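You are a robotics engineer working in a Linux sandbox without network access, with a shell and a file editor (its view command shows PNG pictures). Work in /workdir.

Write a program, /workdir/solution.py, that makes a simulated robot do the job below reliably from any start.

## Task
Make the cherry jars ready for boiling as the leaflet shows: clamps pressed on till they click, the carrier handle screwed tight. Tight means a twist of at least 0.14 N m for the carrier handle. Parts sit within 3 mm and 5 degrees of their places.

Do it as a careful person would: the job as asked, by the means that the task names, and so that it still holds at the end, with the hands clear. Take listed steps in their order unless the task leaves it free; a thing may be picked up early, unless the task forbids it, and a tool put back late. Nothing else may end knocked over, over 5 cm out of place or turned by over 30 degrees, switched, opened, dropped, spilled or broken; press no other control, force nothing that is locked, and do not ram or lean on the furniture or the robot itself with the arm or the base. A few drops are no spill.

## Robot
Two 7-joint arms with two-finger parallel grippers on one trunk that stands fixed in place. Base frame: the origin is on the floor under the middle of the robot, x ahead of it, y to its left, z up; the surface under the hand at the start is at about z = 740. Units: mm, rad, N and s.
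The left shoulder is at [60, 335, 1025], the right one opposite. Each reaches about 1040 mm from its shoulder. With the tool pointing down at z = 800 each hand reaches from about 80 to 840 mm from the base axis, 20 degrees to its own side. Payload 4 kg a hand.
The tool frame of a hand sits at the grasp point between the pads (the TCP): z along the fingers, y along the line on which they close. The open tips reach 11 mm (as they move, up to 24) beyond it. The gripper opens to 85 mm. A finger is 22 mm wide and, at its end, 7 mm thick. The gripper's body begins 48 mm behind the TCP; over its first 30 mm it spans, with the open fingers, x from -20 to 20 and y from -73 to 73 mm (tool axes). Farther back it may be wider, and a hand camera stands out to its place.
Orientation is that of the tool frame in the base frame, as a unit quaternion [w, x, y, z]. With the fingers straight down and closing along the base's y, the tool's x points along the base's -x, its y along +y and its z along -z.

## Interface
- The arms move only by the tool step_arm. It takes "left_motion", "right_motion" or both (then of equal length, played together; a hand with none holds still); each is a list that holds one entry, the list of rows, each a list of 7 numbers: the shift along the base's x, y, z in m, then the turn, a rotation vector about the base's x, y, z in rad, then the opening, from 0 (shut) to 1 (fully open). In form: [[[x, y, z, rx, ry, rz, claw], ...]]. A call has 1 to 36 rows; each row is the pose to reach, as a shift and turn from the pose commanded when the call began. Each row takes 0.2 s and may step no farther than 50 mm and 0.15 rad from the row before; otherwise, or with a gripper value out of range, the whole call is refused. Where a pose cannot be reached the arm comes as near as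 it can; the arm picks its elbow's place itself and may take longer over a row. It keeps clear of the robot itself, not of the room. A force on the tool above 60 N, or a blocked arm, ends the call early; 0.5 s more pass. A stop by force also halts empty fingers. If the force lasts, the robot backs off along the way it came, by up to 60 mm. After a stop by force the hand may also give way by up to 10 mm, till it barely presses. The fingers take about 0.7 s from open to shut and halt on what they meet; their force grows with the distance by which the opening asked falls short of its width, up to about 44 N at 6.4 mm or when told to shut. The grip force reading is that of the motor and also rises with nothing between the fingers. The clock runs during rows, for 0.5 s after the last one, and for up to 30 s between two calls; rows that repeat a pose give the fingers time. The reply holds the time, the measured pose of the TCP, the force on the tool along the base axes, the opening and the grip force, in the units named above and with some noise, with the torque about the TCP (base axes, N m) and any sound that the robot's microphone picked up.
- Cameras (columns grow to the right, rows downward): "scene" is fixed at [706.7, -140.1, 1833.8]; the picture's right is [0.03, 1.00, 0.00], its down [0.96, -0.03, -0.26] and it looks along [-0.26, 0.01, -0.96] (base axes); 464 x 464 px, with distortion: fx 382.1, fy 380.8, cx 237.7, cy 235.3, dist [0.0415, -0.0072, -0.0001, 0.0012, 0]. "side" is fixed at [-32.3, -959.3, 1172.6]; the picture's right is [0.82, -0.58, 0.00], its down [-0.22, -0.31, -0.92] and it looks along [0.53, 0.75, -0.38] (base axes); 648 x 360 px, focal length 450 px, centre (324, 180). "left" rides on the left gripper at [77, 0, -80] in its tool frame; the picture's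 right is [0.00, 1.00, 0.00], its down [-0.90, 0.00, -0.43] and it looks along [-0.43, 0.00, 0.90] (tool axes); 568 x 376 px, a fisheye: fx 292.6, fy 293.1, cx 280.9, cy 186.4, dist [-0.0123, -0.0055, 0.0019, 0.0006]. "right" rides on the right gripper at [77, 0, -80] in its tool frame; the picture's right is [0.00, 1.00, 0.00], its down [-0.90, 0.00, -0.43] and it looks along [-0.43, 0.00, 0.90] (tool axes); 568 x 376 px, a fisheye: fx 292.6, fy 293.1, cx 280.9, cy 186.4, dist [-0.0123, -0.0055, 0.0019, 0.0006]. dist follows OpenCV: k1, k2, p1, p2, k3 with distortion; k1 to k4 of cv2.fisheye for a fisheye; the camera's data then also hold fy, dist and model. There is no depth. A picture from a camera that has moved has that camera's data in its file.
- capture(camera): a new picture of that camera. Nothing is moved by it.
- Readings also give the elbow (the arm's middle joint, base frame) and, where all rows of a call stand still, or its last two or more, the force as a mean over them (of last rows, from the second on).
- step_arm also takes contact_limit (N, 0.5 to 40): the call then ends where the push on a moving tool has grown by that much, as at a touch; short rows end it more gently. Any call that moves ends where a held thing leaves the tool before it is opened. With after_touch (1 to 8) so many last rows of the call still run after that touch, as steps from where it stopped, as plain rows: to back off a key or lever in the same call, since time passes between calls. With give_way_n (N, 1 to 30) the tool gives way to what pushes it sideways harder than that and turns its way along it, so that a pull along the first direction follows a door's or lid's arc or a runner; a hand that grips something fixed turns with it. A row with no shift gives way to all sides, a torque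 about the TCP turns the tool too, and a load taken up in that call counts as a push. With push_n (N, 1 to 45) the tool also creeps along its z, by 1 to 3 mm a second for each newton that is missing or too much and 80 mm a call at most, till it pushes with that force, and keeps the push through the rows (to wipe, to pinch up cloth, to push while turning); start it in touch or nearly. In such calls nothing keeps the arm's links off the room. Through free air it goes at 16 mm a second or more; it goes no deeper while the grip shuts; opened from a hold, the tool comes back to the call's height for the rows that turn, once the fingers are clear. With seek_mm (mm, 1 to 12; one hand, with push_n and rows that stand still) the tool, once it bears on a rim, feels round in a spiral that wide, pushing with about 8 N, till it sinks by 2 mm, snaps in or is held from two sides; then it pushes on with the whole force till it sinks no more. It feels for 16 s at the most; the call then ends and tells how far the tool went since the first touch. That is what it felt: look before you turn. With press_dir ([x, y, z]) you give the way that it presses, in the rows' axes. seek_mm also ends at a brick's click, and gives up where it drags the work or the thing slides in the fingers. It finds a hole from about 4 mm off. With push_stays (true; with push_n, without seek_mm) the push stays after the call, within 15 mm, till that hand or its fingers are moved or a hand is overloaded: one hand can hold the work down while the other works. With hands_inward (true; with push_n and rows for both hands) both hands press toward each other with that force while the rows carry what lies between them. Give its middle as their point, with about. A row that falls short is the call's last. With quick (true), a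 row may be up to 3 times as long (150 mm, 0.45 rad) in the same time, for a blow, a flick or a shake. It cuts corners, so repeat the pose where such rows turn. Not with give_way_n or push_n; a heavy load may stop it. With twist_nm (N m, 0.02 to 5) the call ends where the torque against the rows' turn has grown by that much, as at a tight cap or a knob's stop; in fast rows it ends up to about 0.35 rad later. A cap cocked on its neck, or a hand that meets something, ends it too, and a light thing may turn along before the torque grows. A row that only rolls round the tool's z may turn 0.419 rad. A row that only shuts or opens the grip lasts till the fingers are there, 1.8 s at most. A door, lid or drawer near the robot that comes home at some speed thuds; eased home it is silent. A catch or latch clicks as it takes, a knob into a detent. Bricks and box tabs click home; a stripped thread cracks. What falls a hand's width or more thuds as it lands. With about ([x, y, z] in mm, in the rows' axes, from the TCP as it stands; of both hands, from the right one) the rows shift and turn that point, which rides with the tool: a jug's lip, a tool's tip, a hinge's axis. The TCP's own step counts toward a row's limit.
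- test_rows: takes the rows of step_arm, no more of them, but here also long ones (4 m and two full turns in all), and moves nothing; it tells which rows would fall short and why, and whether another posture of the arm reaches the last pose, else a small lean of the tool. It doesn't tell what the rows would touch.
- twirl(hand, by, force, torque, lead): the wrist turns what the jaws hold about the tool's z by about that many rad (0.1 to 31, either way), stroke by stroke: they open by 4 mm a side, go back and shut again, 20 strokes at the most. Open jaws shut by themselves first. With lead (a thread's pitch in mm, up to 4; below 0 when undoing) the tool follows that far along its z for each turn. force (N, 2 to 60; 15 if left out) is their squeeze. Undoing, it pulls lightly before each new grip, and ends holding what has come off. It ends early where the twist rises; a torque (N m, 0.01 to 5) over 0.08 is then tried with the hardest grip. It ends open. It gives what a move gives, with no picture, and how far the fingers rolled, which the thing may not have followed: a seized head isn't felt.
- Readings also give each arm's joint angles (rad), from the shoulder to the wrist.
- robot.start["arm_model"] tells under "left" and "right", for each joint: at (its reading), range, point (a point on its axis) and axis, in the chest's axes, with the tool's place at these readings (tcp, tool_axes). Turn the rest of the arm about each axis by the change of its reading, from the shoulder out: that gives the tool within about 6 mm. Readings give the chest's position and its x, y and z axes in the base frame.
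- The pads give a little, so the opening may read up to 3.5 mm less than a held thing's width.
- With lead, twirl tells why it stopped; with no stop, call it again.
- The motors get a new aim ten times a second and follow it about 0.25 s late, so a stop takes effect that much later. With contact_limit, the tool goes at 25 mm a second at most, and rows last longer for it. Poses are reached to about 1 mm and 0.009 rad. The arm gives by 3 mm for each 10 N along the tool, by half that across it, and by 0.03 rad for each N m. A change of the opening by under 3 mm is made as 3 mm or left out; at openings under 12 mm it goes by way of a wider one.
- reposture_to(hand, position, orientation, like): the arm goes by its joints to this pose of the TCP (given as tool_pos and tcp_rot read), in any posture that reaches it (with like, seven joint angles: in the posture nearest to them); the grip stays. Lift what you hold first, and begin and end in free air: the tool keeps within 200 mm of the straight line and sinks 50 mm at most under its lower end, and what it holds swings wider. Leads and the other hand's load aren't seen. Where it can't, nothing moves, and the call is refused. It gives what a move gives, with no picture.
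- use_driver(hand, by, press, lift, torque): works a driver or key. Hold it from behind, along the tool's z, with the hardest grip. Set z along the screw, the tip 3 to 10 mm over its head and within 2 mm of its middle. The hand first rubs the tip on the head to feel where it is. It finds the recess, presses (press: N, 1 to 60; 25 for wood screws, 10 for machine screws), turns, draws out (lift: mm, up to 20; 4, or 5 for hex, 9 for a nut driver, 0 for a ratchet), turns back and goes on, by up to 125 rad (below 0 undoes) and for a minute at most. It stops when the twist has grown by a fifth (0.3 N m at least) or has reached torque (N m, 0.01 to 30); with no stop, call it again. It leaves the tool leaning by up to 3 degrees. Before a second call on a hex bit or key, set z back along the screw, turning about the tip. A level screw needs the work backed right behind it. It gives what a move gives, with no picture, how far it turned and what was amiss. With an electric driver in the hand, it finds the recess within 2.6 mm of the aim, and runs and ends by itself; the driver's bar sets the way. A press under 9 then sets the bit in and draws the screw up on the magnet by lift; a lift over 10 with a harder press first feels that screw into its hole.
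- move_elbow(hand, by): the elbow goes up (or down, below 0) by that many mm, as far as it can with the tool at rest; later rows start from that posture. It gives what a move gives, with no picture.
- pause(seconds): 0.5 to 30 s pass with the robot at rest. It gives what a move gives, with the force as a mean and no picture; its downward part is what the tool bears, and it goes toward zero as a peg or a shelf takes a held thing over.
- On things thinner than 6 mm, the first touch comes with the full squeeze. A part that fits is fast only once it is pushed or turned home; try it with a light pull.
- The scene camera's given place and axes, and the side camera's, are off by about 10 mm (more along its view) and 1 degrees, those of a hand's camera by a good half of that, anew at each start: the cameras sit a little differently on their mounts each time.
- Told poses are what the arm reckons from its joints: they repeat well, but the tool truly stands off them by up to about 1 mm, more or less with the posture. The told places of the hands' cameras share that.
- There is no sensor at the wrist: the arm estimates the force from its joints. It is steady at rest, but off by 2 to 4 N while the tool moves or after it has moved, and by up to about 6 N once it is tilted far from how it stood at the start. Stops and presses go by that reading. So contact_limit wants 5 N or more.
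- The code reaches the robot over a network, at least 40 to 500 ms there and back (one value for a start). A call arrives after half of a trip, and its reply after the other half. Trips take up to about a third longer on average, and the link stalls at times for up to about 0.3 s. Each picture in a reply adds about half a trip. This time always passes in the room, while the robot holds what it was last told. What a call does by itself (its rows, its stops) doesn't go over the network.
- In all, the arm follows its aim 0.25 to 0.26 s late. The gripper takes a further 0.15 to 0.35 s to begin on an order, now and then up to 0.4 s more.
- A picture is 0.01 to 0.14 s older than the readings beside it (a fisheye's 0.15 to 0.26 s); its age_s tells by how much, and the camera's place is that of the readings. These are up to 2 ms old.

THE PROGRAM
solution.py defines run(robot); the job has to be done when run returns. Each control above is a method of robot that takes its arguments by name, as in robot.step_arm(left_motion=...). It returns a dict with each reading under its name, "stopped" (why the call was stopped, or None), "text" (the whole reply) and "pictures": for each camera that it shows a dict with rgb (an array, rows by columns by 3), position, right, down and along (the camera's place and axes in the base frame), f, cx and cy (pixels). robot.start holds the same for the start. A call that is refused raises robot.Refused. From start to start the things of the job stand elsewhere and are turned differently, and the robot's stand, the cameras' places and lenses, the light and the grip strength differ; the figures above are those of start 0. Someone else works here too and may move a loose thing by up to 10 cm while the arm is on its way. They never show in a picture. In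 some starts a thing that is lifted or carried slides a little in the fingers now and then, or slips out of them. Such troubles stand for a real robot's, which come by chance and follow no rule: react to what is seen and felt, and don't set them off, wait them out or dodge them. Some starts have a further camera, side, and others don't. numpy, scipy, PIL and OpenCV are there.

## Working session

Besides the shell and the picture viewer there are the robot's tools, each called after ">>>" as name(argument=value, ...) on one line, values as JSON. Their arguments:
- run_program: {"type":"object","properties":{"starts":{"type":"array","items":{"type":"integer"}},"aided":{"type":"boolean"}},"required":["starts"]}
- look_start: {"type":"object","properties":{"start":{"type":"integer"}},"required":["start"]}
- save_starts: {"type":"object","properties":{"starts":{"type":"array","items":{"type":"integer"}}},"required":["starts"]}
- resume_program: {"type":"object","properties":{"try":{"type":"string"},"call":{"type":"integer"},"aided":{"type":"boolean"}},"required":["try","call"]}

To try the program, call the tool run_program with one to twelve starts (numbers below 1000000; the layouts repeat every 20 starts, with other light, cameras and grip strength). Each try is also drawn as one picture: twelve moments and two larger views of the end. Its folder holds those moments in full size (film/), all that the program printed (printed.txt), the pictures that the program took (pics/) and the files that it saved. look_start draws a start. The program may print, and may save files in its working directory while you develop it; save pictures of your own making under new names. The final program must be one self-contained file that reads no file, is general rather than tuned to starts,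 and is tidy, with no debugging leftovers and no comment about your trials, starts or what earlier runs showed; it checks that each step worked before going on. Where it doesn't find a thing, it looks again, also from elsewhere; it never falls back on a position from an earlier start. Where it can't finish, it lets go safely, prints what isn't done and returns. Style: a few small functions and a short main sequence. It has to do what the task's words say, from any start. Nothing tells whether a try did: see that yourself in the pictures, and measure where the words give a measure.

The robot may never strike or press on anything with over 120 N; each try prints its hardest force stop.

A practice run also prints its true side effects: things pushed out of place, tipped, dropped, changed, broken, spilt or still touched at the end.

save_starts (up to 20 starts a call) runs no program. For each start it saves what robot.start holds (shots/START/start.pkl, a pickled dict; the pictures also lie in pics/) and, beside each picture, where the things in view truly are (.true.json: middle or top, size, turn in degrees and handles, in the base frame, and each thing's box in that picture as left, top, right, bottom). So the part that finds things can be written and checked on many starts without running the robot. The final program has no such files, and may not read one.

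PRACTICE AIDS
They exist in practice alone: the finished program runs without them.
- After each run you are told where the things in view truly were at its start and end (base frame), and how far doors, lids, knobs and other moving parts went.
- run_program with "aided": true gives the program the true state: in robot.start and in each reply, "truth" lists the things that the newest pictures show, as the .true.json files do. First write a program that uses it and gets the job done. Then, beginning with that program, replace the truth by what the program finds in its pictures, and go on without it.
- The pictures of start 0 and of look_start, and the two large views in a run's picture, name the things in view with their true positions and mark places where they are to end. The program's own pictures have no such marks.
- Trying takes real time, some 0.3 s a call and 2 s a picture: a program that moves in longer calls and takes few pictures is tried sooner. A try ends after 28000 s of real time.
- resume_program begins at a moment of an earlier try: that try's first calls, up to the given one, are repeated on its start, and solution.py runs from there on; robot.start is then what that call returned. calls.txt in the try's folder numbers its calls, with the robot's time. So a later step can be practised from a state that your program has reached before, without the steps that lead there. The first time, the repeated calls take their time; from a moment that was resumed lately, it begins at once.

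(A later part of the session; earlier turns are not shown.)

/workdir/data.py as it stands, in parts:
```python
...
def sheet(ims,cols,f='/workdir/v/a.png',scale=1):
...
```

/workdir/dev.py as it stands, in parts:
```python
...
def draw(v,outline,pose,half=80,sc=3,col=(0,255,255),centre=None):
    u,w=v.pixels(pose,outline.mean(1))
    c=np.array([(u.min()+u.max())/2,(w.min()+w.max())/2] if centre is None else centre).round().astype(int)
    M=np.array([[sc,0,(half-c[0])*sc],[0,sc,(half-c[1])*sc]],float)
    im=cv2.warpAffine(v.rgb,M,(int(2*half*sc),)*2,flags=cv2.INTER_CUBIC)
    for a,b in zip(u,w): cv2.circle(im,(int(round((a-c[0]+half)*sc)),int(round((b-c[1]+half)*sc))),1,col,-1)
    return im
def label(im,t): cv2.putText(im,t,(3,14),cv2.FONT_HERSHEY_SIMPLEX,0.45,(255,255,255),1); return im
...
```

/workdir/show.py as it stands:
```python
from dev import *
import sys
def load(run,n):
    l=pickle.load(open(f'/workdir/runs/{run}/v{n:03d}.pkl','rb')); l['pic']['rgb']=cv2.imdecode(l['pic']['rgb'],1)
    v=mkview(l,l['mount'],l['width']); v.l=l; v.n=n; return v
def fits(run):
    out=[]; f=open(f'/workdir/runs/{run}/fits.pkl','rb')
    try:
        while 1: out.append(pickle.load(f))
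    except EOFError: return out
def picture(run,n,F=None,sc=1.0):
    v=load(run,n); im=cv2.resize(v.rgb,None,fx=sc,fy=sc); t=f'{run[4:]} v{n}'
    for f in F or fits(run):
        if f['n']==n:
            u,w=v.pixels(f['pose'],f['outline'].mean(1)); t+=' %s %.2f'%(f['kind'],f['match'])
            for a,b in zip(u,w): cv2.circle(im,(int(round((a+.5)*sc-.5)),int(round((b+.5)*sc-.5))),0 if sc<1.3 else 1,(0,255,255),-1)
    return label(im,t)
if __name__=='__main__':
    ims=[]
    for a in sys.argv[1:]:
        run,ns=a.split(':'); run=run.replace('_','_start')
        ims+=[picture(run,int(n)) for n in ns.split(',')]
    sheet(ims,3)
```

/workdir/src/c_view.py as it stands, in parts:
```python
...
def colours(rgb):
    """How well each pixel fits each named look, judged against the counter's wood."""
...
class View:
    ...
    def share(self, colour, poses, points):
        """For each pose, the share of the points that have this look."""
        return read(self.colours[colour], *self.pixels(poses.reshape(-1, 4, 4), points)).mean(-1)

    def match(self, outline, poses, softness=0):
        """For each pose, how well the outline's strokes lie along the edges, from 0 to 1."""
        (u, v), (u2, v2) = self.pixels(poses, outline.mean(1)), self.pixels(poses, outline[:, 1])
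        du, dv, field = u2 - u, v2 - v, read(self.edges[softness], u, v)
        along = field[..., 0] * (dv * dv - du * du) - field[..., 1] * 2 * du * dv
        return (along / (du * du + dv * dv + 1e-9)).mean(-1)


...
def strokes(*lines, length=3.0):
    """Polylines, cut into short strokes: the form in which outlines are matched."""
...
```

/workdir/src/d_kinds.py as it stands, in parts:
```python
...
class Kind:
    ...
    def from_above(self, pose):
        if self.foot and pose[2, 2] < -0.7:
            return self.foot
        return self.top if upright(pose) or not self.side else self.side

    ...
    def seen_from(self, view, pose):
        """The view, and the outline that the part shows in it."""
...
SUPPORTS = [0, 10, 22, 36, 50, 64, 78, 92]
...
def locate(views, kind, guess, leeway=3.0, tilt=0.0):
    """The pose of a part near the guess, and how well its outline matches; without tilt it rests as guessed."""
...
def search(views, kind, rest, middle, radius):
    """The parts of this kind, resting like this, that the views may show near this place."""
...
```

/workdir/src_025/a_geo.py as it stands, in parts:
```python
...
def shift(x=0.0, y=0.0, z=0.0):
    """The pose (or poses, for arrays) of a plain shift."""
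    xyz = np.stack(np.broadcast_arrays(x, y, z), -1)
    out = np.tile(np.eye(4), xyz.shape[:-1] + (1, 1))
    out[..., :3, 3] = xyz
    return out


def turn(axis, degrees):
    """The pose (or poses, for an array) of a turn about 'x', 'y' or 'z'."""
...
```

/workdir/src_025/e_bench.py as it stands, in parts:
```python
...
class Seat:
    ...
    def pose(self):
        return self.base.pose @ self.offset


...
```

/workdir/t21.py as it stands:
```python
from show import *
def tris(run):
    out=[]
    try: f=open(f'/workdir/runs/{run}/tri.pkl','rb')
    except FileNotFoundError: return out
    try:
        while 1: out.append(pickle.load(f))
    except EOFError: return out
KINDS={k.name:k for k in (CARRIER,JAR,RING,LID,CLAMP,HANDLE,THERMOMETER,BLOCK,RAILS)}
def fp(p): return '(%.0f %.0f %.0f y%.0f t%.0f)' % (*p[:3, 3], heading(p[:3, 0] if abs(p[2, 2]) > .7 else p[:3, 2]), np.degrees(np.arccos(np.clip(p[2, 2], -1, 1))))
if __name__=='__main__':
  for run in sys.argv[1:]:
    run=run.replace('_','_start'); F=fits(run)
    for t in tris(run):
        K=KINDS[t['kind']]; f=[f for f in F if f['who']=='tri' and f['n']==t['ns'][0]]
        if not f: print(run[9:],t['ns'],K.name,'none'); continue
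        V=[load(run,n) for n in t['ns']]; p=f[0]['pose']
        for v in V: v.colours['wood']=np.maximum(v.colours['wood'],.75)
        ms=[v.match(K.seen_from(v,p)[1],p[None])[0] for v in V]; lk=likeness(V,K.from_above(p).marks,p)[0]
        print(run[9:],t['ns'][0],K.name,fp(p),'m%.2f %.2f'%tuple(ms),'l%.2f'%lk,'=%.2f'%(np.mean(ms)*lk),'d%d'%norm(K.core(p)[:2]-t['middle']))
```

```bash
cd /workdir; cat lg.sh; for s in 2 4 6 7 14 16; do echo "== $s"; grep -E "DROP|SETBACK| tri |GAVE" runs/027_start$s/dbg.txt | grep -v "forced drop" | cut -c1-100; done
```

```text
#!/bin/bash
# lg.sh run_start from to
grep -v "^ *File\|^    [a-z^~ ]*[a-z^~].*[^0-9]$X" /dev/null; grep -E '^ *[0-9]+ |^<run|Error' /workdir/runs/${1/_/_start}/dbg.txt | awk -v a=${2:-0} -v b=${3:-99999} '($1+0>=a && $1+0<=b) || $1+0==0' | cut -c1-140
== 2
 202 DROP jar (596.2 -189.6 868.0 y81 t0)
 212 SETBACK the jar is not near where it was
 285   v40,41 tri jar (640.4 -203.8 767.0 y-15 t88) m0.65
 519 DROP ring (439.4 -331.6 868.0 y-128 t0)
 530   v73,74 tri ring (448.2 -377.7 740.0 y-139 t0) m0.79
 645 DROP lid (391.3 5.0 874.0 y75 t0)
 664   v90,91 tri lid (408.1 -7.7 740.0 y12 t0) m0.68
 954 DROP clamp (458.8 198.3 843.5 y-90 t90)
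 974   v123,124 tri clamp (457.4 32.9 747.0 y106 t90) m0.42
1076 DROP handle (579.0 -447.1 906.0 y91 t86)
1087   v135,136 tri handle (606.1 -434.7 748.8 y89 t86) m0.42
1311 DROP thermometer (511.0 -307.1 917.0 y98 t0)
1321   v148,149 tri thermometer (514.6 -279.4 749.0 y-173 t90) m0.63
== 4
 167 DROP jar (457.6 -164.0 778.5 y150 t0)
 174   v27,28 tri jar (458.6 -164.7 750.0 y12 t0) m0.46
 332 DROP ring (363.7 -548.0 886.0 y-169 t0)
 341   v56,57 tri ring (363.3 -534.7 762.0 y-161 t0) m0.68
 366 SETBACK the ring does not sit in its place
 376   v63,64 tri ring (553.9 -214.8 832.0 y-64 t0) m0.70
 426 DROP lid (508.9 13.9 868.0 y120 t0)
 434   v72,73 tri lid (450.5 -66.1 746.7 y-1 t12) m0.62
 447 SETBACK the right hand was stopped in row 5 (right hand): the held thing left the tool; the com
 456   v76,77 tri lid (456.9 -53.8 740.0 y12 t0) m0.68
 680 DROP clamp (536.9 -64.5 874.0 y-30 t0)
 690   v105,106 tri clamp (605.5 40.8 747.0 y130 t90) m0.43
 914 SETBACK the left hand was stopped in row 4 (left hand): the held thing left the tool; the comma
 928   v128,129 tri clamp (544.4 194.0 777.0 y168 t180) m0.59
1071 DROP handle (744.8 -361.2 872.6 y-115 t86)
1084   v143,144 tri handle (761.6 -331.7 748.8 y-116 t86) m0.52
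1299 DROP thermometer (548.0 -506.6 882.6 y88 t0)
1308   v155,156 tri thermometer (547.6 -508.9 745.7 y12 t7) m0.66
== 6
 225 DROP ring (505.0 -194.4 868.0 y127 t0)
 237   v33,34 tri ring (470.8 -222.1 750.0 y-145 t0) m0.70
 383 DROP lid (439.6 -92.7 868.0 y156 t0)
 392   v54,55 tri lid (436.9 -107.2 740.0 y8 t0) m0.60
 524 DROP clamp (612.3 -64.3 840.4 y30 t0)
 539   v76,77 tri clamp (548.5 -78.8 740.0 y48 t0) m0.55
 866 DROP handle (746.2 -292.0 810.3 y-120 t85)
 877   v108,109 tri handle (752.1 -286.0 748.8 y-117 t86) m0.60
1098 DROP thermometer (593.2 -496.4 917.0 y89 t0)
1110   v120,121 tri thermometer (590.5 -443.9 783.8 y90 t71) m0.64
== 7
 195 DROP jar (429.7 -247.7 868.0 y159 t0)
 203 SETBACK the jar is not near where it was
 284   v40,41 tri jar (315.7 -213.7 767.0 y68 t88) m0.51
 419 DROP ring (516.6 -405.6 868.0 y132 t0)
 428   v58,59 tri ring (509.5 -436.9 740.0 y169 t0) m0.85
 539 DROP lid (524.9 -169.3 868.0 y75 t0)
 548   v79,80 tri lid (512.7 -177.5 740.0 y12 t0) m0.43
 657 DROP clamp (374.5 -140.2 894.0 y97 t90)
 674   v98,99 tri clamp (439.1 -79.2 777.0 y177 t180) m0.51
1051 DROP handle (310.6 -401.9 910.0 y5 t86)
1060   v135,136 tri handle (310.8 -375.5 749.8 y9 t81) m0.52
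1336 DROP thermometer (666.6 -539.7 917.0 y102 t0)
1346   v150,151 tri thermometer (639.1 -448.0 749.0 y144 t90) m0.62
== 14
  94 SETBACK the jar is not where it was
 113   v16,17 tri jar (633.1 32.8 740.0 y8 t0) m0.46
 155 DROP jar (556.6 -57.7 858.0 y158 t0)
 164   v20,21 tri jar (540.8 -49.4 767.0 y89 t88) m0.58
 329 DROP ring (502.7 -146.9 868.0 y127 t0)
 338   v46,47 tri ring (482.3 -173.6 759.7 y-155 t20) m0.73
 451 DROP lid (405.5 78.4 868.0 y67 t0)
 468   v67,68 tri lid (406.4 70.1 740.0 y12 t0) m0.62
 639 DROP clamp (461.4 -8.8 894.0 y-36 t90)
 649   v92,93 tri clamp (442.0 -61.8 747.0 y57 t90) m0.45
 943 DROP handle (632.2 -335.0 910.0 y-139 t86)
 953   v123,124 tri handle (707.0 -266.6 748.8 y-139 t86) m0.52
1156 DROP thermometer (723.5 -338.4 917.0 y100 t0)
1165 SETBACK the thermometer is not near where it was
1217   v145,146 tri thermometer (949.5 -351.2 749.0 y169 t90) m0.65
== 16
 229 DROP jar (600.6 -11.1 868.0 y94 t0)
 242   v30,31 tri jar (551.5 -34.8 767.0 y-154 t88) m0.54
 405 DROP ring (525.8 -165.3 868.0 y128 t0)
 416   v48,49 tri ring (523.6 -167.9 830.6 y127 t9) m0.81
 551 DROP lid (501.2 -100.6 868.0 y126 t0)
 562   v69,70 tri lid (497.9 -84.5 740.0 y12 t0) m0.58
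 795 DROP clamp (435.7 -67.7 889.1 y48 t73)
 823 SETBACK the clamp is not near where it was
 916   v104,105 tri clamp (445.6 107.5 747.0 y106 t90) m0.46
1200 DROP handle (464.8 -358.7 910.0 y174 t86)
1210   v132,133 tri handle (542.5 -325.4 748.8 y169 t86) m0.51
1461 DROP thermometer (706.0 -442.6 917.0 y91 t0)
1474   v144,145 tri thermometer (631.8 -311.5 749.0 y21 t90) m0.64
```

```bash
cd /workdir; for s in 10 17; do echo "== $s"; grep -E "DROP|SETBACK| tri |GAVE|force on" runs/027_start$s/dbg.txt | grep -v "forced drop" | cut -c1-110; done;  grep -E "check (ring|lid|clamp)" runs/027_start7/dbg.txt
```

```text
== 10
 219 DROP jar (599.5 -211.2 795.6 y54 t0)
 232   v26,27 tri jar (599.8 -212.4 750.0 y0 t0) m0.54
 379 DROP ring (532.1 -531.4 886.0 y-158 t0)
 390   v49,50 tri ring (522.3 -578.3 762.0 y167 t0) m0.73
 435 SETBACK the ring does not sit in its place
 447   v56,57 tri ring (678.4 -372.0 772.0 y-57 t0) m0.65
 488 SETBACK the ring is not where it was
 499 SETBACK the ring is not near where it was
 567   v74,75 tri ring (599.7 -407.4 762.0 y-24 t0) m0.51
 668 SETBACK the ring does not go into its place
 691   v81,82 tri ring (603.5 -412.1 762.0 y-33 t0) m0.62
 772 SETBACK the ring does not go into its place
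 848   v95,96 tri ring (605.0 -414.0 762.0 y-38 t0) m0.59
 932 SETBACK the ring does not go into its place
 964   v101,102 tri ring (608.0 -414.6 762.0 y-46 t0) m0.56
1048 SETBACK the ring does not go into its place
1048 GAVE UP ring
1110 DROP lid (574.4 -88.5 874.0 y147 t0)
1120   v114,115 tri lid (585.7 -89.2 740.0 y0 t0) m0.66
1150 SETBACK the lid does not sit in its place
1160   v121,122 tri lid (478.1 -368.3 740.0 y4 t0) m0.64
1175    ! right (482.0 -363.6 769.8 y-11 t1) w9.2 [-1. -0.  4.] row 2 (right hand): the force on the tool pass
1175 SETBACK the right hand was stopped in row 2 (right hand): the force on the tool passed its limit at 60 N 
1243   v133,134 tri lid (477.3 -389.5 740.0 y0 t0) m0.50
1274 SETBACK the lid does not sit in its place
1292   v140,141 tri lid (580.6 -383.5 776.0 y0 t0) m0.56
1308 SETBACK the fingers did not close on the lid
1308 GAVE UP lid
1393 DROP clamp (485.1 -168.0 840.5 y1 t0)
1406   v149,150 tri clamp (477.0 -165.1 747.0 y100 t90) m0.42
1542 DROP handle (774.3 -315.0 910.3 y-63 t86)
1553   v161,162 tri handle (754.6 -249.1 748.8 y-49 t86) m0.63
1625 SETBACK the left hand was stopped in row 4 (left hand): the held thing left the tool; the commanded pose 
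1649   v169,170 tri handle (615.8 -80.4 748.8 y112 t86) m0.63
1686 SETBACK the left hand was stopped in row 4 (left hand): the held thing left the tool; the commanded pose 
1762   v181,182 tri handle (604.3 23.4 748.8 y127 t86) m0.59
2036 DROP thermometer (645.5 -439.0 917.0 y-168 t0)
2046   v196,197 tri thermometer (696.9 -424.9 777.5 y-172 t87) m0.60
2066 SETBACK the fingers did not close on the thermometer
2077   v200,201 tri thermometer (693.7 -419.1 780.1 y-164 t85) m0.56
2095 SETBACK the fingers met something on their way to the thermometer
2224   v220,221 tri thermometer (689.4 -416.1 781.5 y-160 t84) m0.54
2250 SETBACK the fingers met something on their way to the thermometer
2261   v224,225 tri thermometer (689.5 -419.0 771.0 y-162 t90) m0.47
2275 SETBACK the thermometer is not where it was
2275 GAVE UP thermometer
== 17
 107 DROP jar (624.0 -267.9 858.0 y98 t0)
 116 SETBACK the jar is not near where it was
 198 SETBACK the jar is not near where it was
 218 SETBACK the jar is not near where it was
 291   v39,40 tri jar (396.2 -206.5 760.3 y12 t73) m0.36
 308 SETBACK the jar is not where it was
 374 SETBACK the jar is not near where it was
 405   v52,53 tri jar (464.8 -327.4 754.0 y154 t77) m0.34
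 429 SETBACK the jar is not where it was
 429 GAVE UP jar
 535 DROP ring (408.4 -360.6 868.0 y-107 t0)
 547   v69,70 tri ring (395.7 -359.4 748.1 y-121 t9) m0.76
 563 SETBACK the fingers did not close on the ring
 572   v73,74 tri ring (395.8 -359.3 749.4 y-123 t10) m0.63
 585 SETBACK the fingers did not close on the ring
 646   v85,86 tri ring (395.5 -359.6 747.2 y-123 t9) m0.75
 660 SETBACK the fingers did not close on the ring
 684   v89,90 tri ring (396.5 -359.5 747.6 y-123 t8) m0.79
 702 SETBACK the fingers did not close on the ring
 702 GAVE UP ring
 756 DROP lid (421.8 -233.9 868.0 y154 t0)
 765   v101,102 tri lid (425.8 -241.6 759.1 y11 t19) m0.54
 782 SETBACK the fingers did not close on the lid
 792   v105,106 tri lid (426.9 -239.9 760.0 y11 t19) m0.47
 808 SETBACK the fingers did not close on the lid
 956 SETBACK not all parts can be found
 980   v133,134 tri lid (425.5 -239.3 759.7 y7 t19) m0.50
 999 SETBACK the fingers met something on their way to the lid
 999 GAVE UP lid
1024 DROP handle (803.9 -367.1 954.4 y141 t76)
1034   v139,140 tri handle (839.3 -321.4 748.8 y167 t86) m0.60
1108 SETBACK the handle does not go into its place
1156   v145,146 tri handle (853.8 -321.5 748.8 y166 t86) m0.56
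1400 DROP thermometer (478.5 -318.0 917.0 y120 t0)
1410 SETBACK the thermometer is not near where it was
1582   v186,187 tri thermometer (645.6 -181.8 749.0 y-109 t90) m0.31
1597 SETBACK the thermometer is not where it was
1610 SETBACK the thermometer is not near where it was
1770   v216,217 tri thermometer (577.1 -249.7 762.7 y-128 t81) m0.35
1770 SETBACK there is no way to take the thermometer to its place
1944   v242,243 tri thermometer (697.8 -1.5 749.0 y-86 t90) m0.36
1964 SETBACK the thermometer is not where it was
1984 SETBACK the thermometer is not near where it was
2156 SETBACK the thermometer is not near where it was
2156 GAVE UP thermometer
 455   v64 check ring (512.4 -240.0 825.8 y68 t1) m0.86 d [ 0.6  0.4 -0.2] [-0.5 -0.8 -0.2]
 490   v70 check ring (426.2 -309.0 826.0 y-112 t1) m0.85 d [-0.2  0.7  0. ] [-0.8 -1.2 -0.2]
 522   v76 check ring (527.8 -349.3 826.3 y-113 t1) m0.83 d [0.  0.2 0.3] [ 0.4 -0.5 -0.4]
 575   v85 check lid (512.7 -240.6 828.0 y-22 t0) m0.55 d [ 0.2 -0.   0. ] [0. 0. 0.]
 602   v90 check lid (425.1 -307.2 828.0 y-22 t0) m0.59 d [-0.3  1.2  0. ] [ 0.  0. -0.]
 631   v95 check lid (528.5 -349.9 828.0 y-22 t0) m0.58 d [ 0.9 -0.7  0. ] [0. 0. 0.]
 815   v110 check clamp (512.0 -240.8 818.0 y-22 t0) m0.58 d [-0.5 -0.2  0. ] [0.  0.  0.2]
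 932   v121 check clamp (426.0 -308.3 818.0 y-22 t0) m0.57 d [0.1 0.9 0. ] [0.  0.  0.5]
1034   v132 check clamp (527.7 -348.8 818.0 y-22 t0) m0.63 d [0.2 0.5 0. ] [0.  0.  0.1]
```

```bash
cd /workdir; cat > t41.py <<'EOF'
from t21 import *
run=sys.argv[1].replace('_','_start'); F=fits(run)
rings=[f for f in F if f['who']=='check' and f['kind']=='ring']
TAB=strokes([(30,5,1),(38.2,5,1),(38.2,-5,1),(30,-5,1)],length=1.5)
last=max(f['n'] for f in F)
for n in range(rings[0]['n'],last+1):
    v=load(run,n)
    if v.l['side']!='right': continue
    out=[]
    for r in rings:
        if r['n']>n: continue
        a=np.arange(-20,20.1,.5); P=r['guess']@turn('z',a)
        red=v.share('red',P,[(32,0,1),(35,3,1),(35,-3,1),(32,4,1),(32,-4,1)]); m=v.match(TAB,P,1)+red; i=m.argmax()
        out.append('%5.1f'%a[i] if m[i]>1.15 else '    .')
    if any('.' != o.strip() for o in out): print(n,'%4.0f'%v.l['t'],*out,[(f['who'],f['kind']) for f in F if f['n']==n][-1:])
EOF
OMP_NUM_THREADS=1 python t41.py 027_7
```

```text
64  455   0.5 [('check', 'ring')]
70  490     .   1.0 [('check', 'ring')]
74  514     .   0.0 [('carry', 'ring')]
75  516     .   0.0 [('look', 'carrier')]
76  522     .   0.5   0.0 [('check', 'ring')]
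79  546   1.0  -0.5   0.0 [('tri', 'lid')]
80  548   1.0  -0.5   0.0 [('tri', 'lid')]
81  555  -1.0     .     . [('look', 'lid')]
83  568     .  -0.5     . [('carry', 'lid')]
84  570     .  -1.0     . [('look', 'carrier')]
85  575     .  -0.5     . [('check', 'lid')]
88  594     .   0.5   1.0 [('carry', 'lid')]
89  596     .   0.5   1.5 [('look', 'carrier')]
90  602     .   0.0   0.0 [('check', 'lid')]
93  623  -8.5     .     . [('carry', 'lid')]
95  631  -8.5     .     . [('check', 'lid')]
106  793  -9.0     .     . [('look', 'clamp')]
107  795  -9.5     .     . [('look', 'clamp')]
108  803  -8.0     .     . [('carry', 'clamp')]
109  804  -8.0     .     . [('look', 'carrier')]
110  815  -7.0     .     . [('check', 'clamp')]
117  911  -7.5     .     . [('look', 'clamp')]
118  912  -8.0     .     . [('look', 'clamp')]
135 1057     .   0.5     . [('tri', 'handle')]
136 1060     .   1.5     . [('tri', 'handle')]
143 1164  -7.0     .     . [('look', 'handle')]
144 1166  -7.0     .     . [('look', 'handle')]
145 1178     .  -8.0   0.5 [('carry', 'handle')]
146 1179     .  -7.5   0.5 [('look', 'carrier')]
147 1324  -6.5  -6.5     . [('check', 'handle')]
150 1343     .  -8.0   0.0 [('tri', 'thermometer')]
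154 1364     .  -7.5   0.0 [('carry', 'thermometer')]
```

```bash
cd /workdir; ./lg.sh 027_7 548 632; ./lg.sh 027_7 1060 1330;  grep -E "^ *(11[6-9][0-9]) right" runs/027_start7/joints.txt | head -20
```

```text
   0 survey   
 548   v79,80 tri lid (512.7 -177.5 740.0 y12 t0) m0.43
 548 install lid(512.7 -177.5 740.0 y12 t0) seat(512.7 -240.7 828.0 y-22 t0)
 548 take right lid(512.7 -177.5 740.0 y-108 t0)  
 555   v81 look lid (512.8 -183.0 740.0 y-108 t0) m0.34 d [ 0.  -5.5  0. ] [ 0.  0. -0.]
 556   v82 look lid (513.4 -183.9 740.0 y-108 t0) m0.29 d [ 0.7 -0.8  0. ] [ 0.  0. -0.]
 556   v82 look lid (514.2 -180.7 740.0 y-104 t0) m0.30 d [ 0.1 -0.1  0. ] [ 0.  0. -0.]
 561   -> True (514.9 -180.2 763.1 y72 t12) w58.0
 561 set_down right seat(512.7 -240.7 828.0 y98 t0)
 568   v83 carry lid (512.6 -241.8 871.0 y98 t0) m0.41 d [ 0.4 -0.1 -2.7] [-0.1 -0.1  0. ]
 570   v84 look carrier (487.9 -299.8 740.0 y-22 t0) m0.70 d [-0.2 -0.1  0. ] [ 0.  0. -0.]
 572    ! right (513.1 -243.6 850.0 y-82 t12) w58.0 [ 2. -1.  2.] row 6 (right hand): touch
 572   -> None (513.1 -243.6 850.0 y-82 t12) w58.0
 575   v85 look carrier (487.9 -299.5 740.0 y-22 t0) m0.69 d [-0.   0.2  0. ] [ 0.  0. -0.]
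 575   v85 check lid (512.7 -240.6 828.0 y-22 t0) m0.55 d [ 0.2 -0.   0. ] [0. 0. 0.]
 575 install lid(330.2 -6.3 740.0 y12 t0) seat(425.1 -308.4 828.0 y-22 t0)
 575 take right lid(330.2 -6.3 740.0 y-138 t0)  
 581   v86 look lid (329.5 -0.9 740.0 y-138 t0) m0.59 d [-0.7  5.4  0. ] [0. 0. 0.]
 583   v87 look lid (329.0 -1.2 740.0 y-138 t0) m0.61 d [-0.5 -0.3  0. ] [0. 0. 0.]
 587   -> True (329.3 -1.2 761.2 y42 t0) w57.7
 587 set_down right seat(425.1 -308.4 828.0 y83 t0)
 594   v88 carry lid (424.9 -308.6 874.8 y83 t0) m0.57 d [ 0.4  0.2 -0.4] [-0.  -0.1  0. ]
 596   v89 look carrier (488.4 -299.7 740.0 y-22 t0) m0.50 d [ 0.5 -0.2  0. ] [0. 0. 0.]
 599    ! right (425.7 -308.2 849.8 y-97 t0) w57.7 [ 2. -1.  1.] row 6 (right hand): touch
 599   -> None (425.7 -308.2 849.8 y-97 t0) w57.7
 602   v90 look carrier (487.7 -299.5 740.0 y-22 t0) m0.54 d [-0.7  0.2  0. ] [0. 0. 0.]
 602   v90 check lid (425.1 -307.2 828.0 y-22 t0) m0.59 d [-0.3  1.2  0. ] [ 0.  0. -0.]
 602 install lid(557.9 238.7 740.0 y12 t0) seat(527.2 -349.0 828.0 y-22 t0)
 602 take right lid(557.9 238.7 740.0 y57 t0)  
 609   v91 look lid (558.2 242.0 740.0 y57 t0) m0.64 d [0.4 3.3 0. ] [ 0.  0. -0.]
 611   v92 look lid (558.0 241.9 740.0 y57 t0) m0.60 d [-0.3 -0.1  0. ] [ 0.  0. -0.]
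 616   -> True (555.8 238.8 763.7 y57 t12) w57.7
 616 set_down right seat(527.2 -349.0 828.0 y68 t0)
 623   v93 carry lid (528.1 -348.7 874.6 y67 t0) m0.55 d [0.9 0.1 0.1] [-0.2 -0.1  0.1]
 625   v94 look carrier (488.3 -299.8 740.0 y-22 t0) m0.58 d [ 0.6 -0.3  0. ] [0.  0.  0.1]
 628    ! right (525.9 -354.0 852.0 y68 t12) w57.7 [ 2. -0.  3.] row 6 (right hand): touch
 628   -> None (525.9 -354.0 852.0 y68 t12) w57.7
 631   v95 look carrier (488.4 -299.5 740.0 y-22 t0) m0.75 d [0.1 0.4 0. ] [ 0.   0.  -0.1]
 631   v95 check lid (528.5 -349.9 828.0 y-22 t0) m0.58 d [ 0.9 -0.7  0. ] [0. 0. 0.]
 631 install clamp(348.6 -110.6 747.0 y153 t90) seat(512.9 -240.4 818.0 y-22 t0)
 631 take left clamp(348.6 -110.6 747.0 y153 t90)  
   0 survey   
1060   v135,136 tri handle (310.8 -375.5 749.8 y9 t81) m0.52
1060 install handle(310.8 -375.5 749.8 y9 t81) seat(487.9 -299.8 754.0 y-22 t0)
1060 take left handle(310.8 -375.5 749.8 y9 t81)  
1090   v137 look handle (308.9 -375.6 749.8 y9 t81) m0.58 d [-1.9 -0.3 -0. ] [-0.  -0.  -0.1]
1092   v138 look handle (309.0 -375.8 749.8 y9 t81) m0.56 d [ 0.2 -0.1  0. ] [-0.  -0.   0.1]
1096   -> True (319.5 -370.1 767.8 y-173 t15) w17.7
1096 set_down left seat(438.2 -155.3 748.8 y60 t86)
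1101   v139 carry handle (438.9 -155.8 907.9 y60 t86) m0.27 d [ 0.  -0.3  2.3] [0.1 0.7 0. ]
1106    ! left (444.3 -145.0 767.4 y-120 t1) w17.7 [0. 1. 1.] row 13 (left hand): touch
1106   -> None (444.3 -145.0 767.4 y-120 t1) w17.7
1109 take left handle(438.2 -155.3 748.8 y60 t86)  
1122   v140 look handle (445.3 -156.8 748.8 y57 t86) m0.52 d [10.2 -3.4  0. ] [-0.   0.  -3.1]
1125   v141 look handle (445.1 -156.7 748.8 y57 t86) m0.51 d [-0.  0.  0.] [ 0.  -0.  -0.1]
1129   -> True (512.9 -53.5 766.9 y57 t41) w32.8
1129 set_down left seat(470.1 -100.0 740.0 y45 t0)
1144   v142 carry handle (470.8 -99.0 889.9 y45 t1) m0.42 d [ 0.2 -0.2 -0.5] [-0.2 -0.4 -0.5]
1148    ! left (475.4 -93.9 865.5 y-136 t45) w32.8 [-0.  1.  1.] row 12 (left hand): touch
1148   -> None (475.4 -93.9 865.5 y-136 t45) w32.8
1151 take right handle(470.1 -100.0 740.0 y-75 t0)  
1151    unwind left [ 11.  60. -34.  59. -15.  77. 107.]
1158    unwound [-21.  10. -23. 133.   6.  38.  83.]
1164   v143 look handle (470.0 -100.8 740.0 y-75 t0) m0.67 d [-0.2 -0.8  0. ] [0. 0. 0.]
1166   v144 look handle (470.1 -101.2 740.0 y-75 t0) m0.63 d [ 0.2 -0.4  0. ] [0. 0. 0.]
1170   -> True (470.0 -101.4 869.7 y105 t0) w32.8
1170 set_down right seat(487.9 -299.8 754.0 y98 t0)
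1178   v145 carry handle (486.4 -298.9 889.5 y97 t1) m0.61 d [-0.6  0.2  0. ] [-0.2 -0.1  0.1]
1179   v146 look carrier (488.4 -299.6 740.0 y-22 t0) m0.65 d [0.5 0.2 0. ] [0.  0.  0.1]
1183    ! right (488.0 -299.6 888.6 y-82 t0) w32.8 [1. 1. 2.] row 10 (right hand): touch
1183   -> None (488.0 -299.6 888.6 y-82 t0) w32.8
1183 screw_tight right
1321    ! right (488.0 -299.8 884.7 y-17 t0) w50.5 [ 1. -0.  1.] the twist at the wrist rose to the torque asked for
1324   v147 look carrier (487.8 -299.9 740.0 y-22 t0) m0.65 d [-0.6 -0.3  0. ] [ 0.  0. -0.]
1324   v147 check handle (487.9 -299.9 754.0 y-22 t0) m0.67 d [0.1 0.  0. ] [ 0.  0. -0.]
1324 install thermometer(664.0 -542.4 745.0 y87 t0) seat(487.8 -299.9 830.0 y-22 t0)
1324 take right thermometer(664.0 -542.4 745.0 y102 t0)  
1329   v148 look thermometer (666.8 -539.8 745.0 y102 t0) m0.59 d [2.9 2.6 0. ] [0. 0. 0.]
1330   v149 look thermometer (666.8 -539.7 745.0 y102 t0) m0.50 d [-0.1  0.1  0. ] [0. 0. 0.]
1162 right (470.1 -101.1 922.4 y105 t0) [ 20.  30. -14.  92.   8.  59.  69.] w49.9 [0. 1. 1.]
1164 right (470.3 -99.5 920.6 y105 t0) [ 20.  30. -14.  92.   8.  59.  69.] w49.9 [-0.  1.  1.]
1166 right (469.2 -100.6 902.3 y105 t0) [ 20.  31. -14.  94.   8.  56.  68.] w49.9 [0. 0. 1.]
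1168 right (470.0 -101.4 869.6 y105 t0) [ 20.  34. -13.  96.  10.  51.  67.] w49.9 [ 2. -0.  0.]
1170 right (470.0 -101.4 869.7 y105 t0) [ 20.  34. -13.  96.  10.  51.  67.] w32.8 [ 2. -0.  1.]
1174 right (480.1 -212.3 1020.6 y0 t0) [ 21.  19.   8.  89.  -3.  73. -13.] w32.8 [ 1. -0.  0.]
1177 right (488.0 -299.4 1020.2 y-82 t0) [ 24.  19.  28.  90.  -9.  74. -77.] w32.8 [0. 2. 1.]
1178 right (488.0 -299.5 1019.6 y-82 t0) [ 24.  19.  28.  90.  -9.  74. -77.] w32.8 [0. 2. 1.]
1179 right (488.1 -300.4 920.7 y-82 t0) [ 22.  25.  26. 102. -13.  56. -74.] w32.8 [ 1. -1. -0.]
1181 right (488.4 -300.4 904.6 y-82 t0) [ 22.  26.  26. 103. -14.  54. -73.] w32.8 [1. 0. 0.]
1183 right (488.0 -299.6 888.6 y-82 t0) [ 21.  28.  25. 104. -15.  51. -72.] w32.8 [1. 1. 2.]
```

```bash
cd /workdir; ./lg.sh 027_10 350 470 | cut -c1-125; python - <<'EOF'
from t21 import *
print([(t['ns'],t['middle'].round()) for t in tris('027_start17')][:6])
EOF
python show.py 027_10:49,51,52,53,54,55 027_17:17,18,29
```

```text
   0 survey   
 351   v45 look carrier (624.7 -270.4 740.0 y24 t0) m0.61 d [0.1 0.3 0. ] [0. 0. 0.]
 351   v45 check ring (599.8 -211.9 826.3 y114 t1) m0.88 d [ 0.3 -0.1  0.3] [-0.6 -0.8  0.2]
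 351 install ring(521.2 -590.1 762.0 y-179 t0) seat(587.7 -322.0 826.0 y-66 t0)
 351 take right ring(521.2 -590.1 762.0 y-179 t0)  
 357   v46 look ring (522.4 -590.3 762.0 y180 t0) m0.80 d [ 1.2 -0.2  0. ] [ 0.   0.  -0.8]
 357 draw_out ring(522.4 -590.3 762.0 y180 t0) 
 365   -> False (499.4 -589.8 812.1 y-0 t0) w0.0
 365 take right ring(508.4 -590.3 762.0 y180 t0)  
 369   v47 look ring (509.3 -589.9 762.0 y-179 t0) m0.81 d [0.9 0.4 0. ] [0.  0.  1.2]
 371   v48 look ring (509.2 -589.6 762.0 y-179 t0) m0.82 d [-0.1  0.2  0. ] [ 0.   0.  -0.1]
 376   -> True (467.8 -590.2 778.2 y1 t0) w10.1
 376 set_down right seat(587.7 -322.0 826.0 y-66 t0)
 379    ! right (510.1 -518.6 902.0 y36 t0) w24.9 [-2. -1.  1.] None heard: thud
 379 DROP ring (532.1 -531.4 886.0 y-158 t0)
 379 SETBACK forced drop
 379 let_go
 382 find_again ring(543.8 -493.8 762.0 y-179 t0) 
 390   v49,50 tri ring (522.3 -578.3 762.0 y167 t0) m0.73
 390 install ring(522.3 -578.3 762.0 y167 t0) seat(587.7 -322.0 826.0 y-66 t0)
 390 take right ring(522.3 -578.3 762.0 y167 t0)  
 397   v51 look ring (522.2 -577.3 762.0 y168 t0) m0.80 d [-0.2  0.9  0. ] [0.  0.  1.2]
 399   v52 look ring (521.8 -577.3 762.0 y168 t0) m0.81 d [-0.3  0.   0. ] [ 0.   0.  -0.2]
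 404   -> True (481.1 -569.2 778.2 y-12 t1) w10.1
 404 set_down right seat(587.7 -322.0 826.0 y-66 t0)
 411   v53 carry ring (587.5 -322.4 886.5 y-66 t1) m-0.05 d [-0.5 -0.2 -0.7] [ 0.2 -0.8 -0.5]
 413   v54 look carrier (623.6 -269.8 740.0 y23 t0) m0.19 d [-1.   0.6  0. ] [ 0.   0.  -0.3]
 417    ! right (605.0 -361.2 846.9 y113 t1) w8.7 [-0. -2.  1.] row 5 (right hand): touch
 422    ! right (605.2 -358.8 846.2 y113 t1) w8.7 [-1. -1.  0.] row 5 (right hand): touch
 427    ! right (604.3 -359.3 845.7 y114 t1) w8.7 [-1. -2.  2.] row 5 (right hand): touch
 432   -> None (604.4 -361.9 842.0 y113 t1) w8.7
 435   v55 look carrier (624.2 -270.6 740.0 y24 t0) m0.58 d [-0.4 -0.2  0. ] [0.  0.  0.1]
 435   v55 check ring (589.1 -319.3 826.5 y-66 t2) m0.05 d [-2.   2.7  0.5] [ 1.8 -0.7 -0.2]
 435 SETBACK the ring does not sit in its place
 435 let_go
 439 find_again ring(589.1 -319.3 826.5 y-66 t2) 
 447   v56,57 tri ring (678.4 -372.0 772.0 y-57 t0) m0.65
 447 install ring(678.4 -372.0 772.0 y-57 t0) seat(587.4 -322.2 826.0 y-66 t0)
 447 take right ring(678.4 -372.0 772.0 y-57 t0)  
 459   v58 look ring (677.7 -371.6 772.0 y-58 t0) m0.68 d [-0.7  0.3  0. ] [ 0.   0.  -1.1]
 462   v59 look ring (678.0 -371.9 772.0 y-58 t0) m0.68 d [ 0.2 -0.3  0. ] [ 0.   0.  -0.3]
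 467   -> True (699.9 -407.6 787.7 y122 t0) w10.1
 467 set_down right seat(587.4 -322.2 826.0 y-66 t0)
[([17, 18], array([ 608., -261.])), ([27, 28], array([ 617., -261.])), ([29, 30], array([ 608., -261.])), ([39, 40], array([ 617., -261.])), ([50, 51], array([ 616., -261.])), ([52, 53], array([ 396., -207.]))]
```

View /workdir/v/a.png

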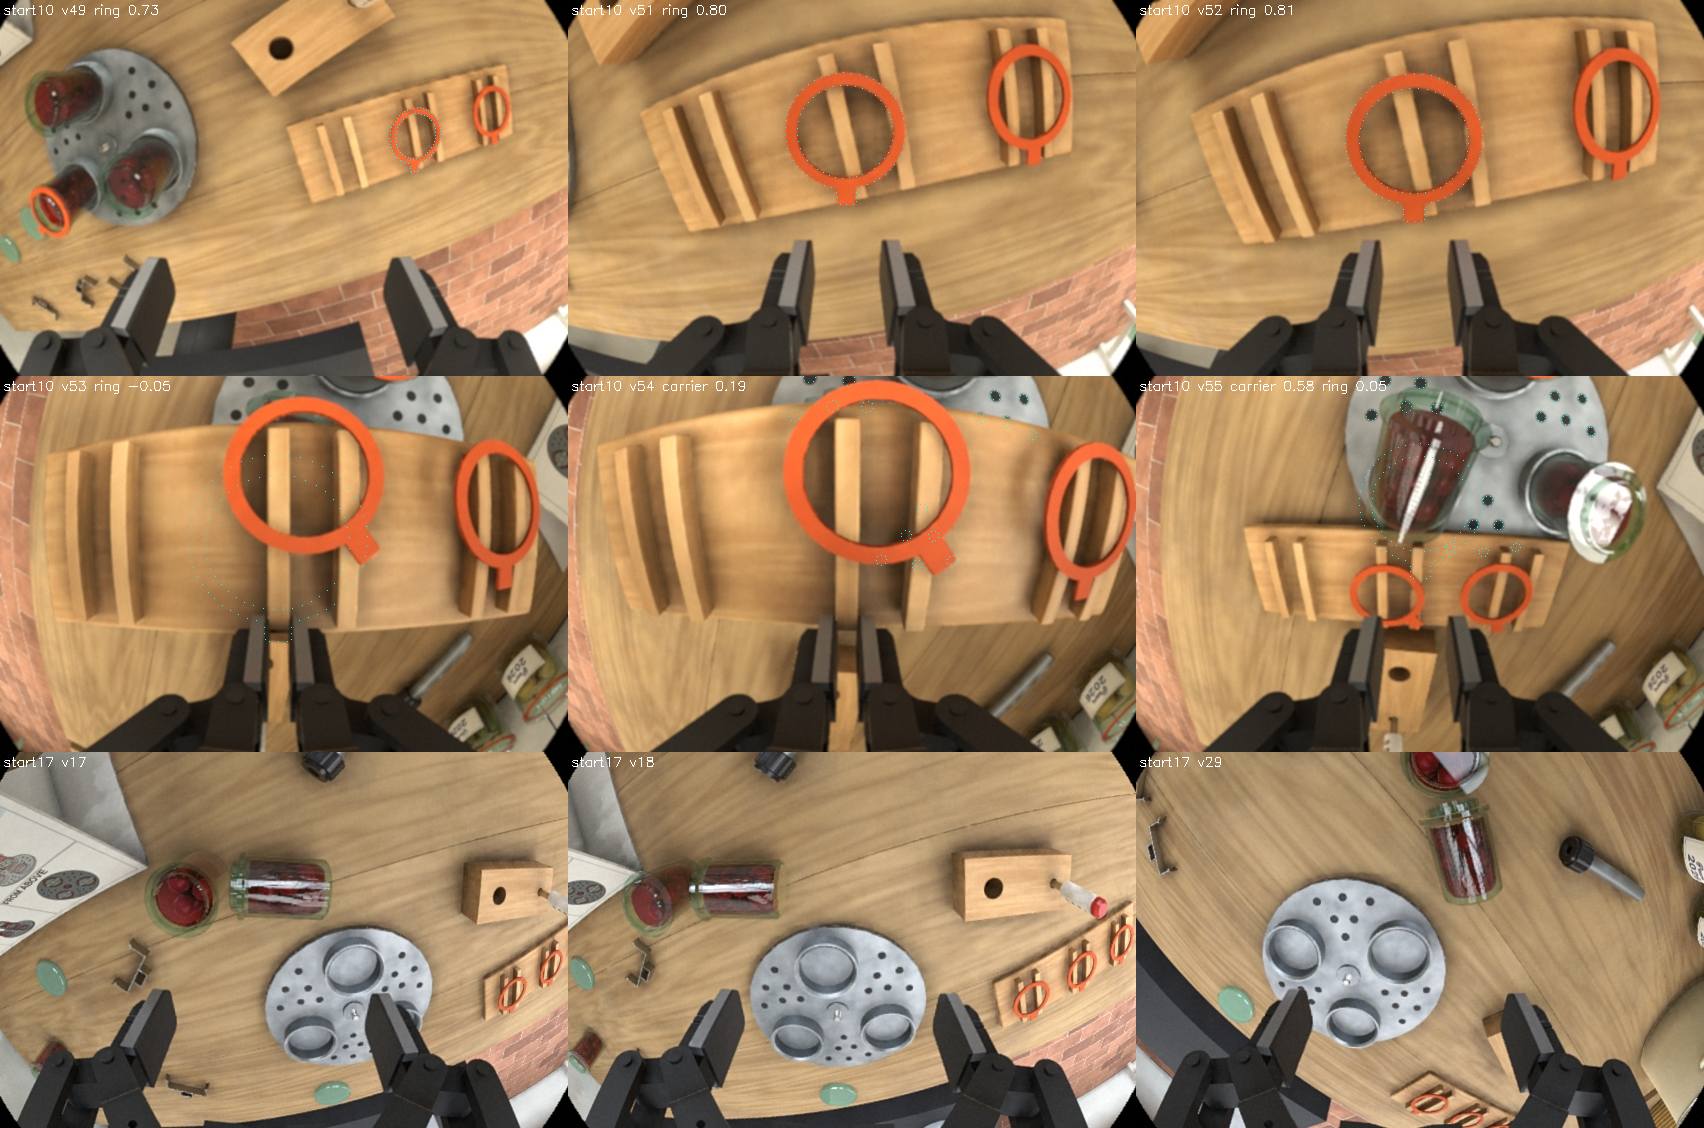

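```bash
cd /workdir; cat > t42.py <<'EOF'
from t21 import *
ims=[]
for a in sys.argv[1:]:
    run,n=a.split(':'); run=run.replace('_','_start')
    t=[t for t in tris(run) if t['ns'][0]==int(n)][0]; kind=KINDS[t['kind']]; views=[load(run,n) for n in t['ns']]
    for view in views: view.colours["wood"] = np.maximum(view.colours["wood"], 0.75)
    finds=[(f,s) for s in SUPPORTS for rest in kind.rests for f in search(views,kind,shift(z=s)@rest,t['middle'],180)]
    finds.sort(key=lambda p:-p[0].score)
    print(a,len(finds))
    for f,s in finds[:9]: print('  ',s,fp(f.pose),'%.2f'%f.score,[round(float(v.match(kind.seen_from(v,f.pose)[1],f.pose[None])[0]),2) for v in views],[[round(float(v.share(c,f.pose,q)[0]),2) for c,q in kind.from_above(f.pose).marks] for v in views])
    g=shift(617,-243,740)@turn('z',80)@kind.rests[1]
    best=max((locate(views,kind,shift(617,-243,740)@turn('z',y)@kind.rests[1],4) for y in range(-180,180,10)),key=lambda r:r[1]); p=best[0]
    print('best',fp(p),best[1],[[round(float(v.share(c,p,q)[0]),2) for c,q in kind.from_above(p).marks] for v in views])
    for v in views: ims.append(label(draw(v,kind.seen_from(v,p)[1],p,70,2.8),a)); ims.append(draw(types.SimpleNamespace(rgb=np.uint8(255*np.dstack([v.colours['cherry'],v.colours['other'],v.colours['dark']])),pixels=v.pixels),kind.seen_from(v,p)[1],p,70,2.8))
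sheet(ims,4)
EOF
OMP_NUM_THREADS=1 python t42.py 027_17:17 027_17:29
```

```text
027_17:17 80
   0 (661 -154 740 y0 t0) 0.28 [0.57, 0.35] [[0.99, 0.99], [0.59, 0.93]]
   0 (557 -236 767 y-106 t88) 0.17 [0.26, 0.24] [[0.8, 0.87, 1.0], [0.8, 0.85, 1.0]]
   0 (777 -96 767 y180 t88) 0.15 [0.28, 0.17] [[0.8, 0.88, 1.0], [0.8, 0.76, 1.0]]
   22 (555 -309 789 y89 t88) 0.15 [0.22, 0.22] [[0.8, 0.85, 1.0], [0.8, 0.88, 1.0]]
   10 (551 -307 777 y91 t88) 0.15 [0.23, 0.23] [[0.8, 0.85, 1.0], [0.8, 0.88, 1.0]]
   10 (673 -194 777 y103 t88) 0.15 [0.17, 0.27] [[0.81, 0.95, 0.91], [0.82, 0.88, 0.95]]
   0 (547 -307 767 y93 t88) 0.14 [0.23, 0.18] [[0.8, 0.85, 1.0], [0.8, 0.85, 1.0]]
   10 (565 -244 777 y-113 t88) 0.14 [0.19, 0.21] [[0.8, 0.88, 1.0], [0.8, 0.85, 1.0]]
   10 (777 -101 777 y180 t88) 0.14 [0.28, 0.13] [[0.8, 0.88, 1.0], [0.8, 0.77, 1.0]]
best (642 -198 767 y-111 t88) 0.46476996 [[0.64, 0.98, 0.0], [0.59, 0.96, 0.0]]
027_17:29 58
   10 (466 -161 777 y-98 t88) 0.15 [0.23, 0.22] [[0.8, 0.81, 1.0], [0.8, 0.81, 1.0]]
   10 (523 -182 777 y-169 t88) 0.15 [0.24, 0.19] [[0.8, 0.81, 1.0], [0.8, 0.85, 1.0]]
   0 (515 -179 767 y-168 t88) 0.14 [0.23, 0.18] [[0.8, 0.82, 1.0], [0.8, 0.85, 1.0]]
   0 (543 -303 767 y88 t88) 0.13 [0.19, 0.21] [[0.74, 0.85, 1.0], [0.8, 0.85, 1.0]]
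   22 (477 -163 789 y-100 t88) 0.13 [0.21, 0.18] [[0.8, 0.81, 1.0], [0.8, 0.81, 1.0]]
   22 (535 -185 789 y-175 t88) 0.12 [0.22, 0.14] [[0.8, 0.83, 1.0], [0.8, 0.88, 1.0]]
   36 (487 -168 803 y-97 t88) 0.12 [0.18, 0.19] [[0.8, 0.78, 1.0], [0.8, 0.83, 1.0]]
   10 (543 -201 777 y-90 t88) 0.12 [0.28, 0.1] [[0.8, 0.85, 1.0], [0.8, 0.79, 1.0]]
   22 (546 -190 789 y-90 t88) 0.12 [0.29, 0.08] [[0.8, 0.85, 1.0], [0.8, 0.79, 1.0]]
best (647 -186 767 y-110 t88) 0.32413763 [[0.78, 0.96, 0.8], [0.64, 0.96, 0.8]]
```

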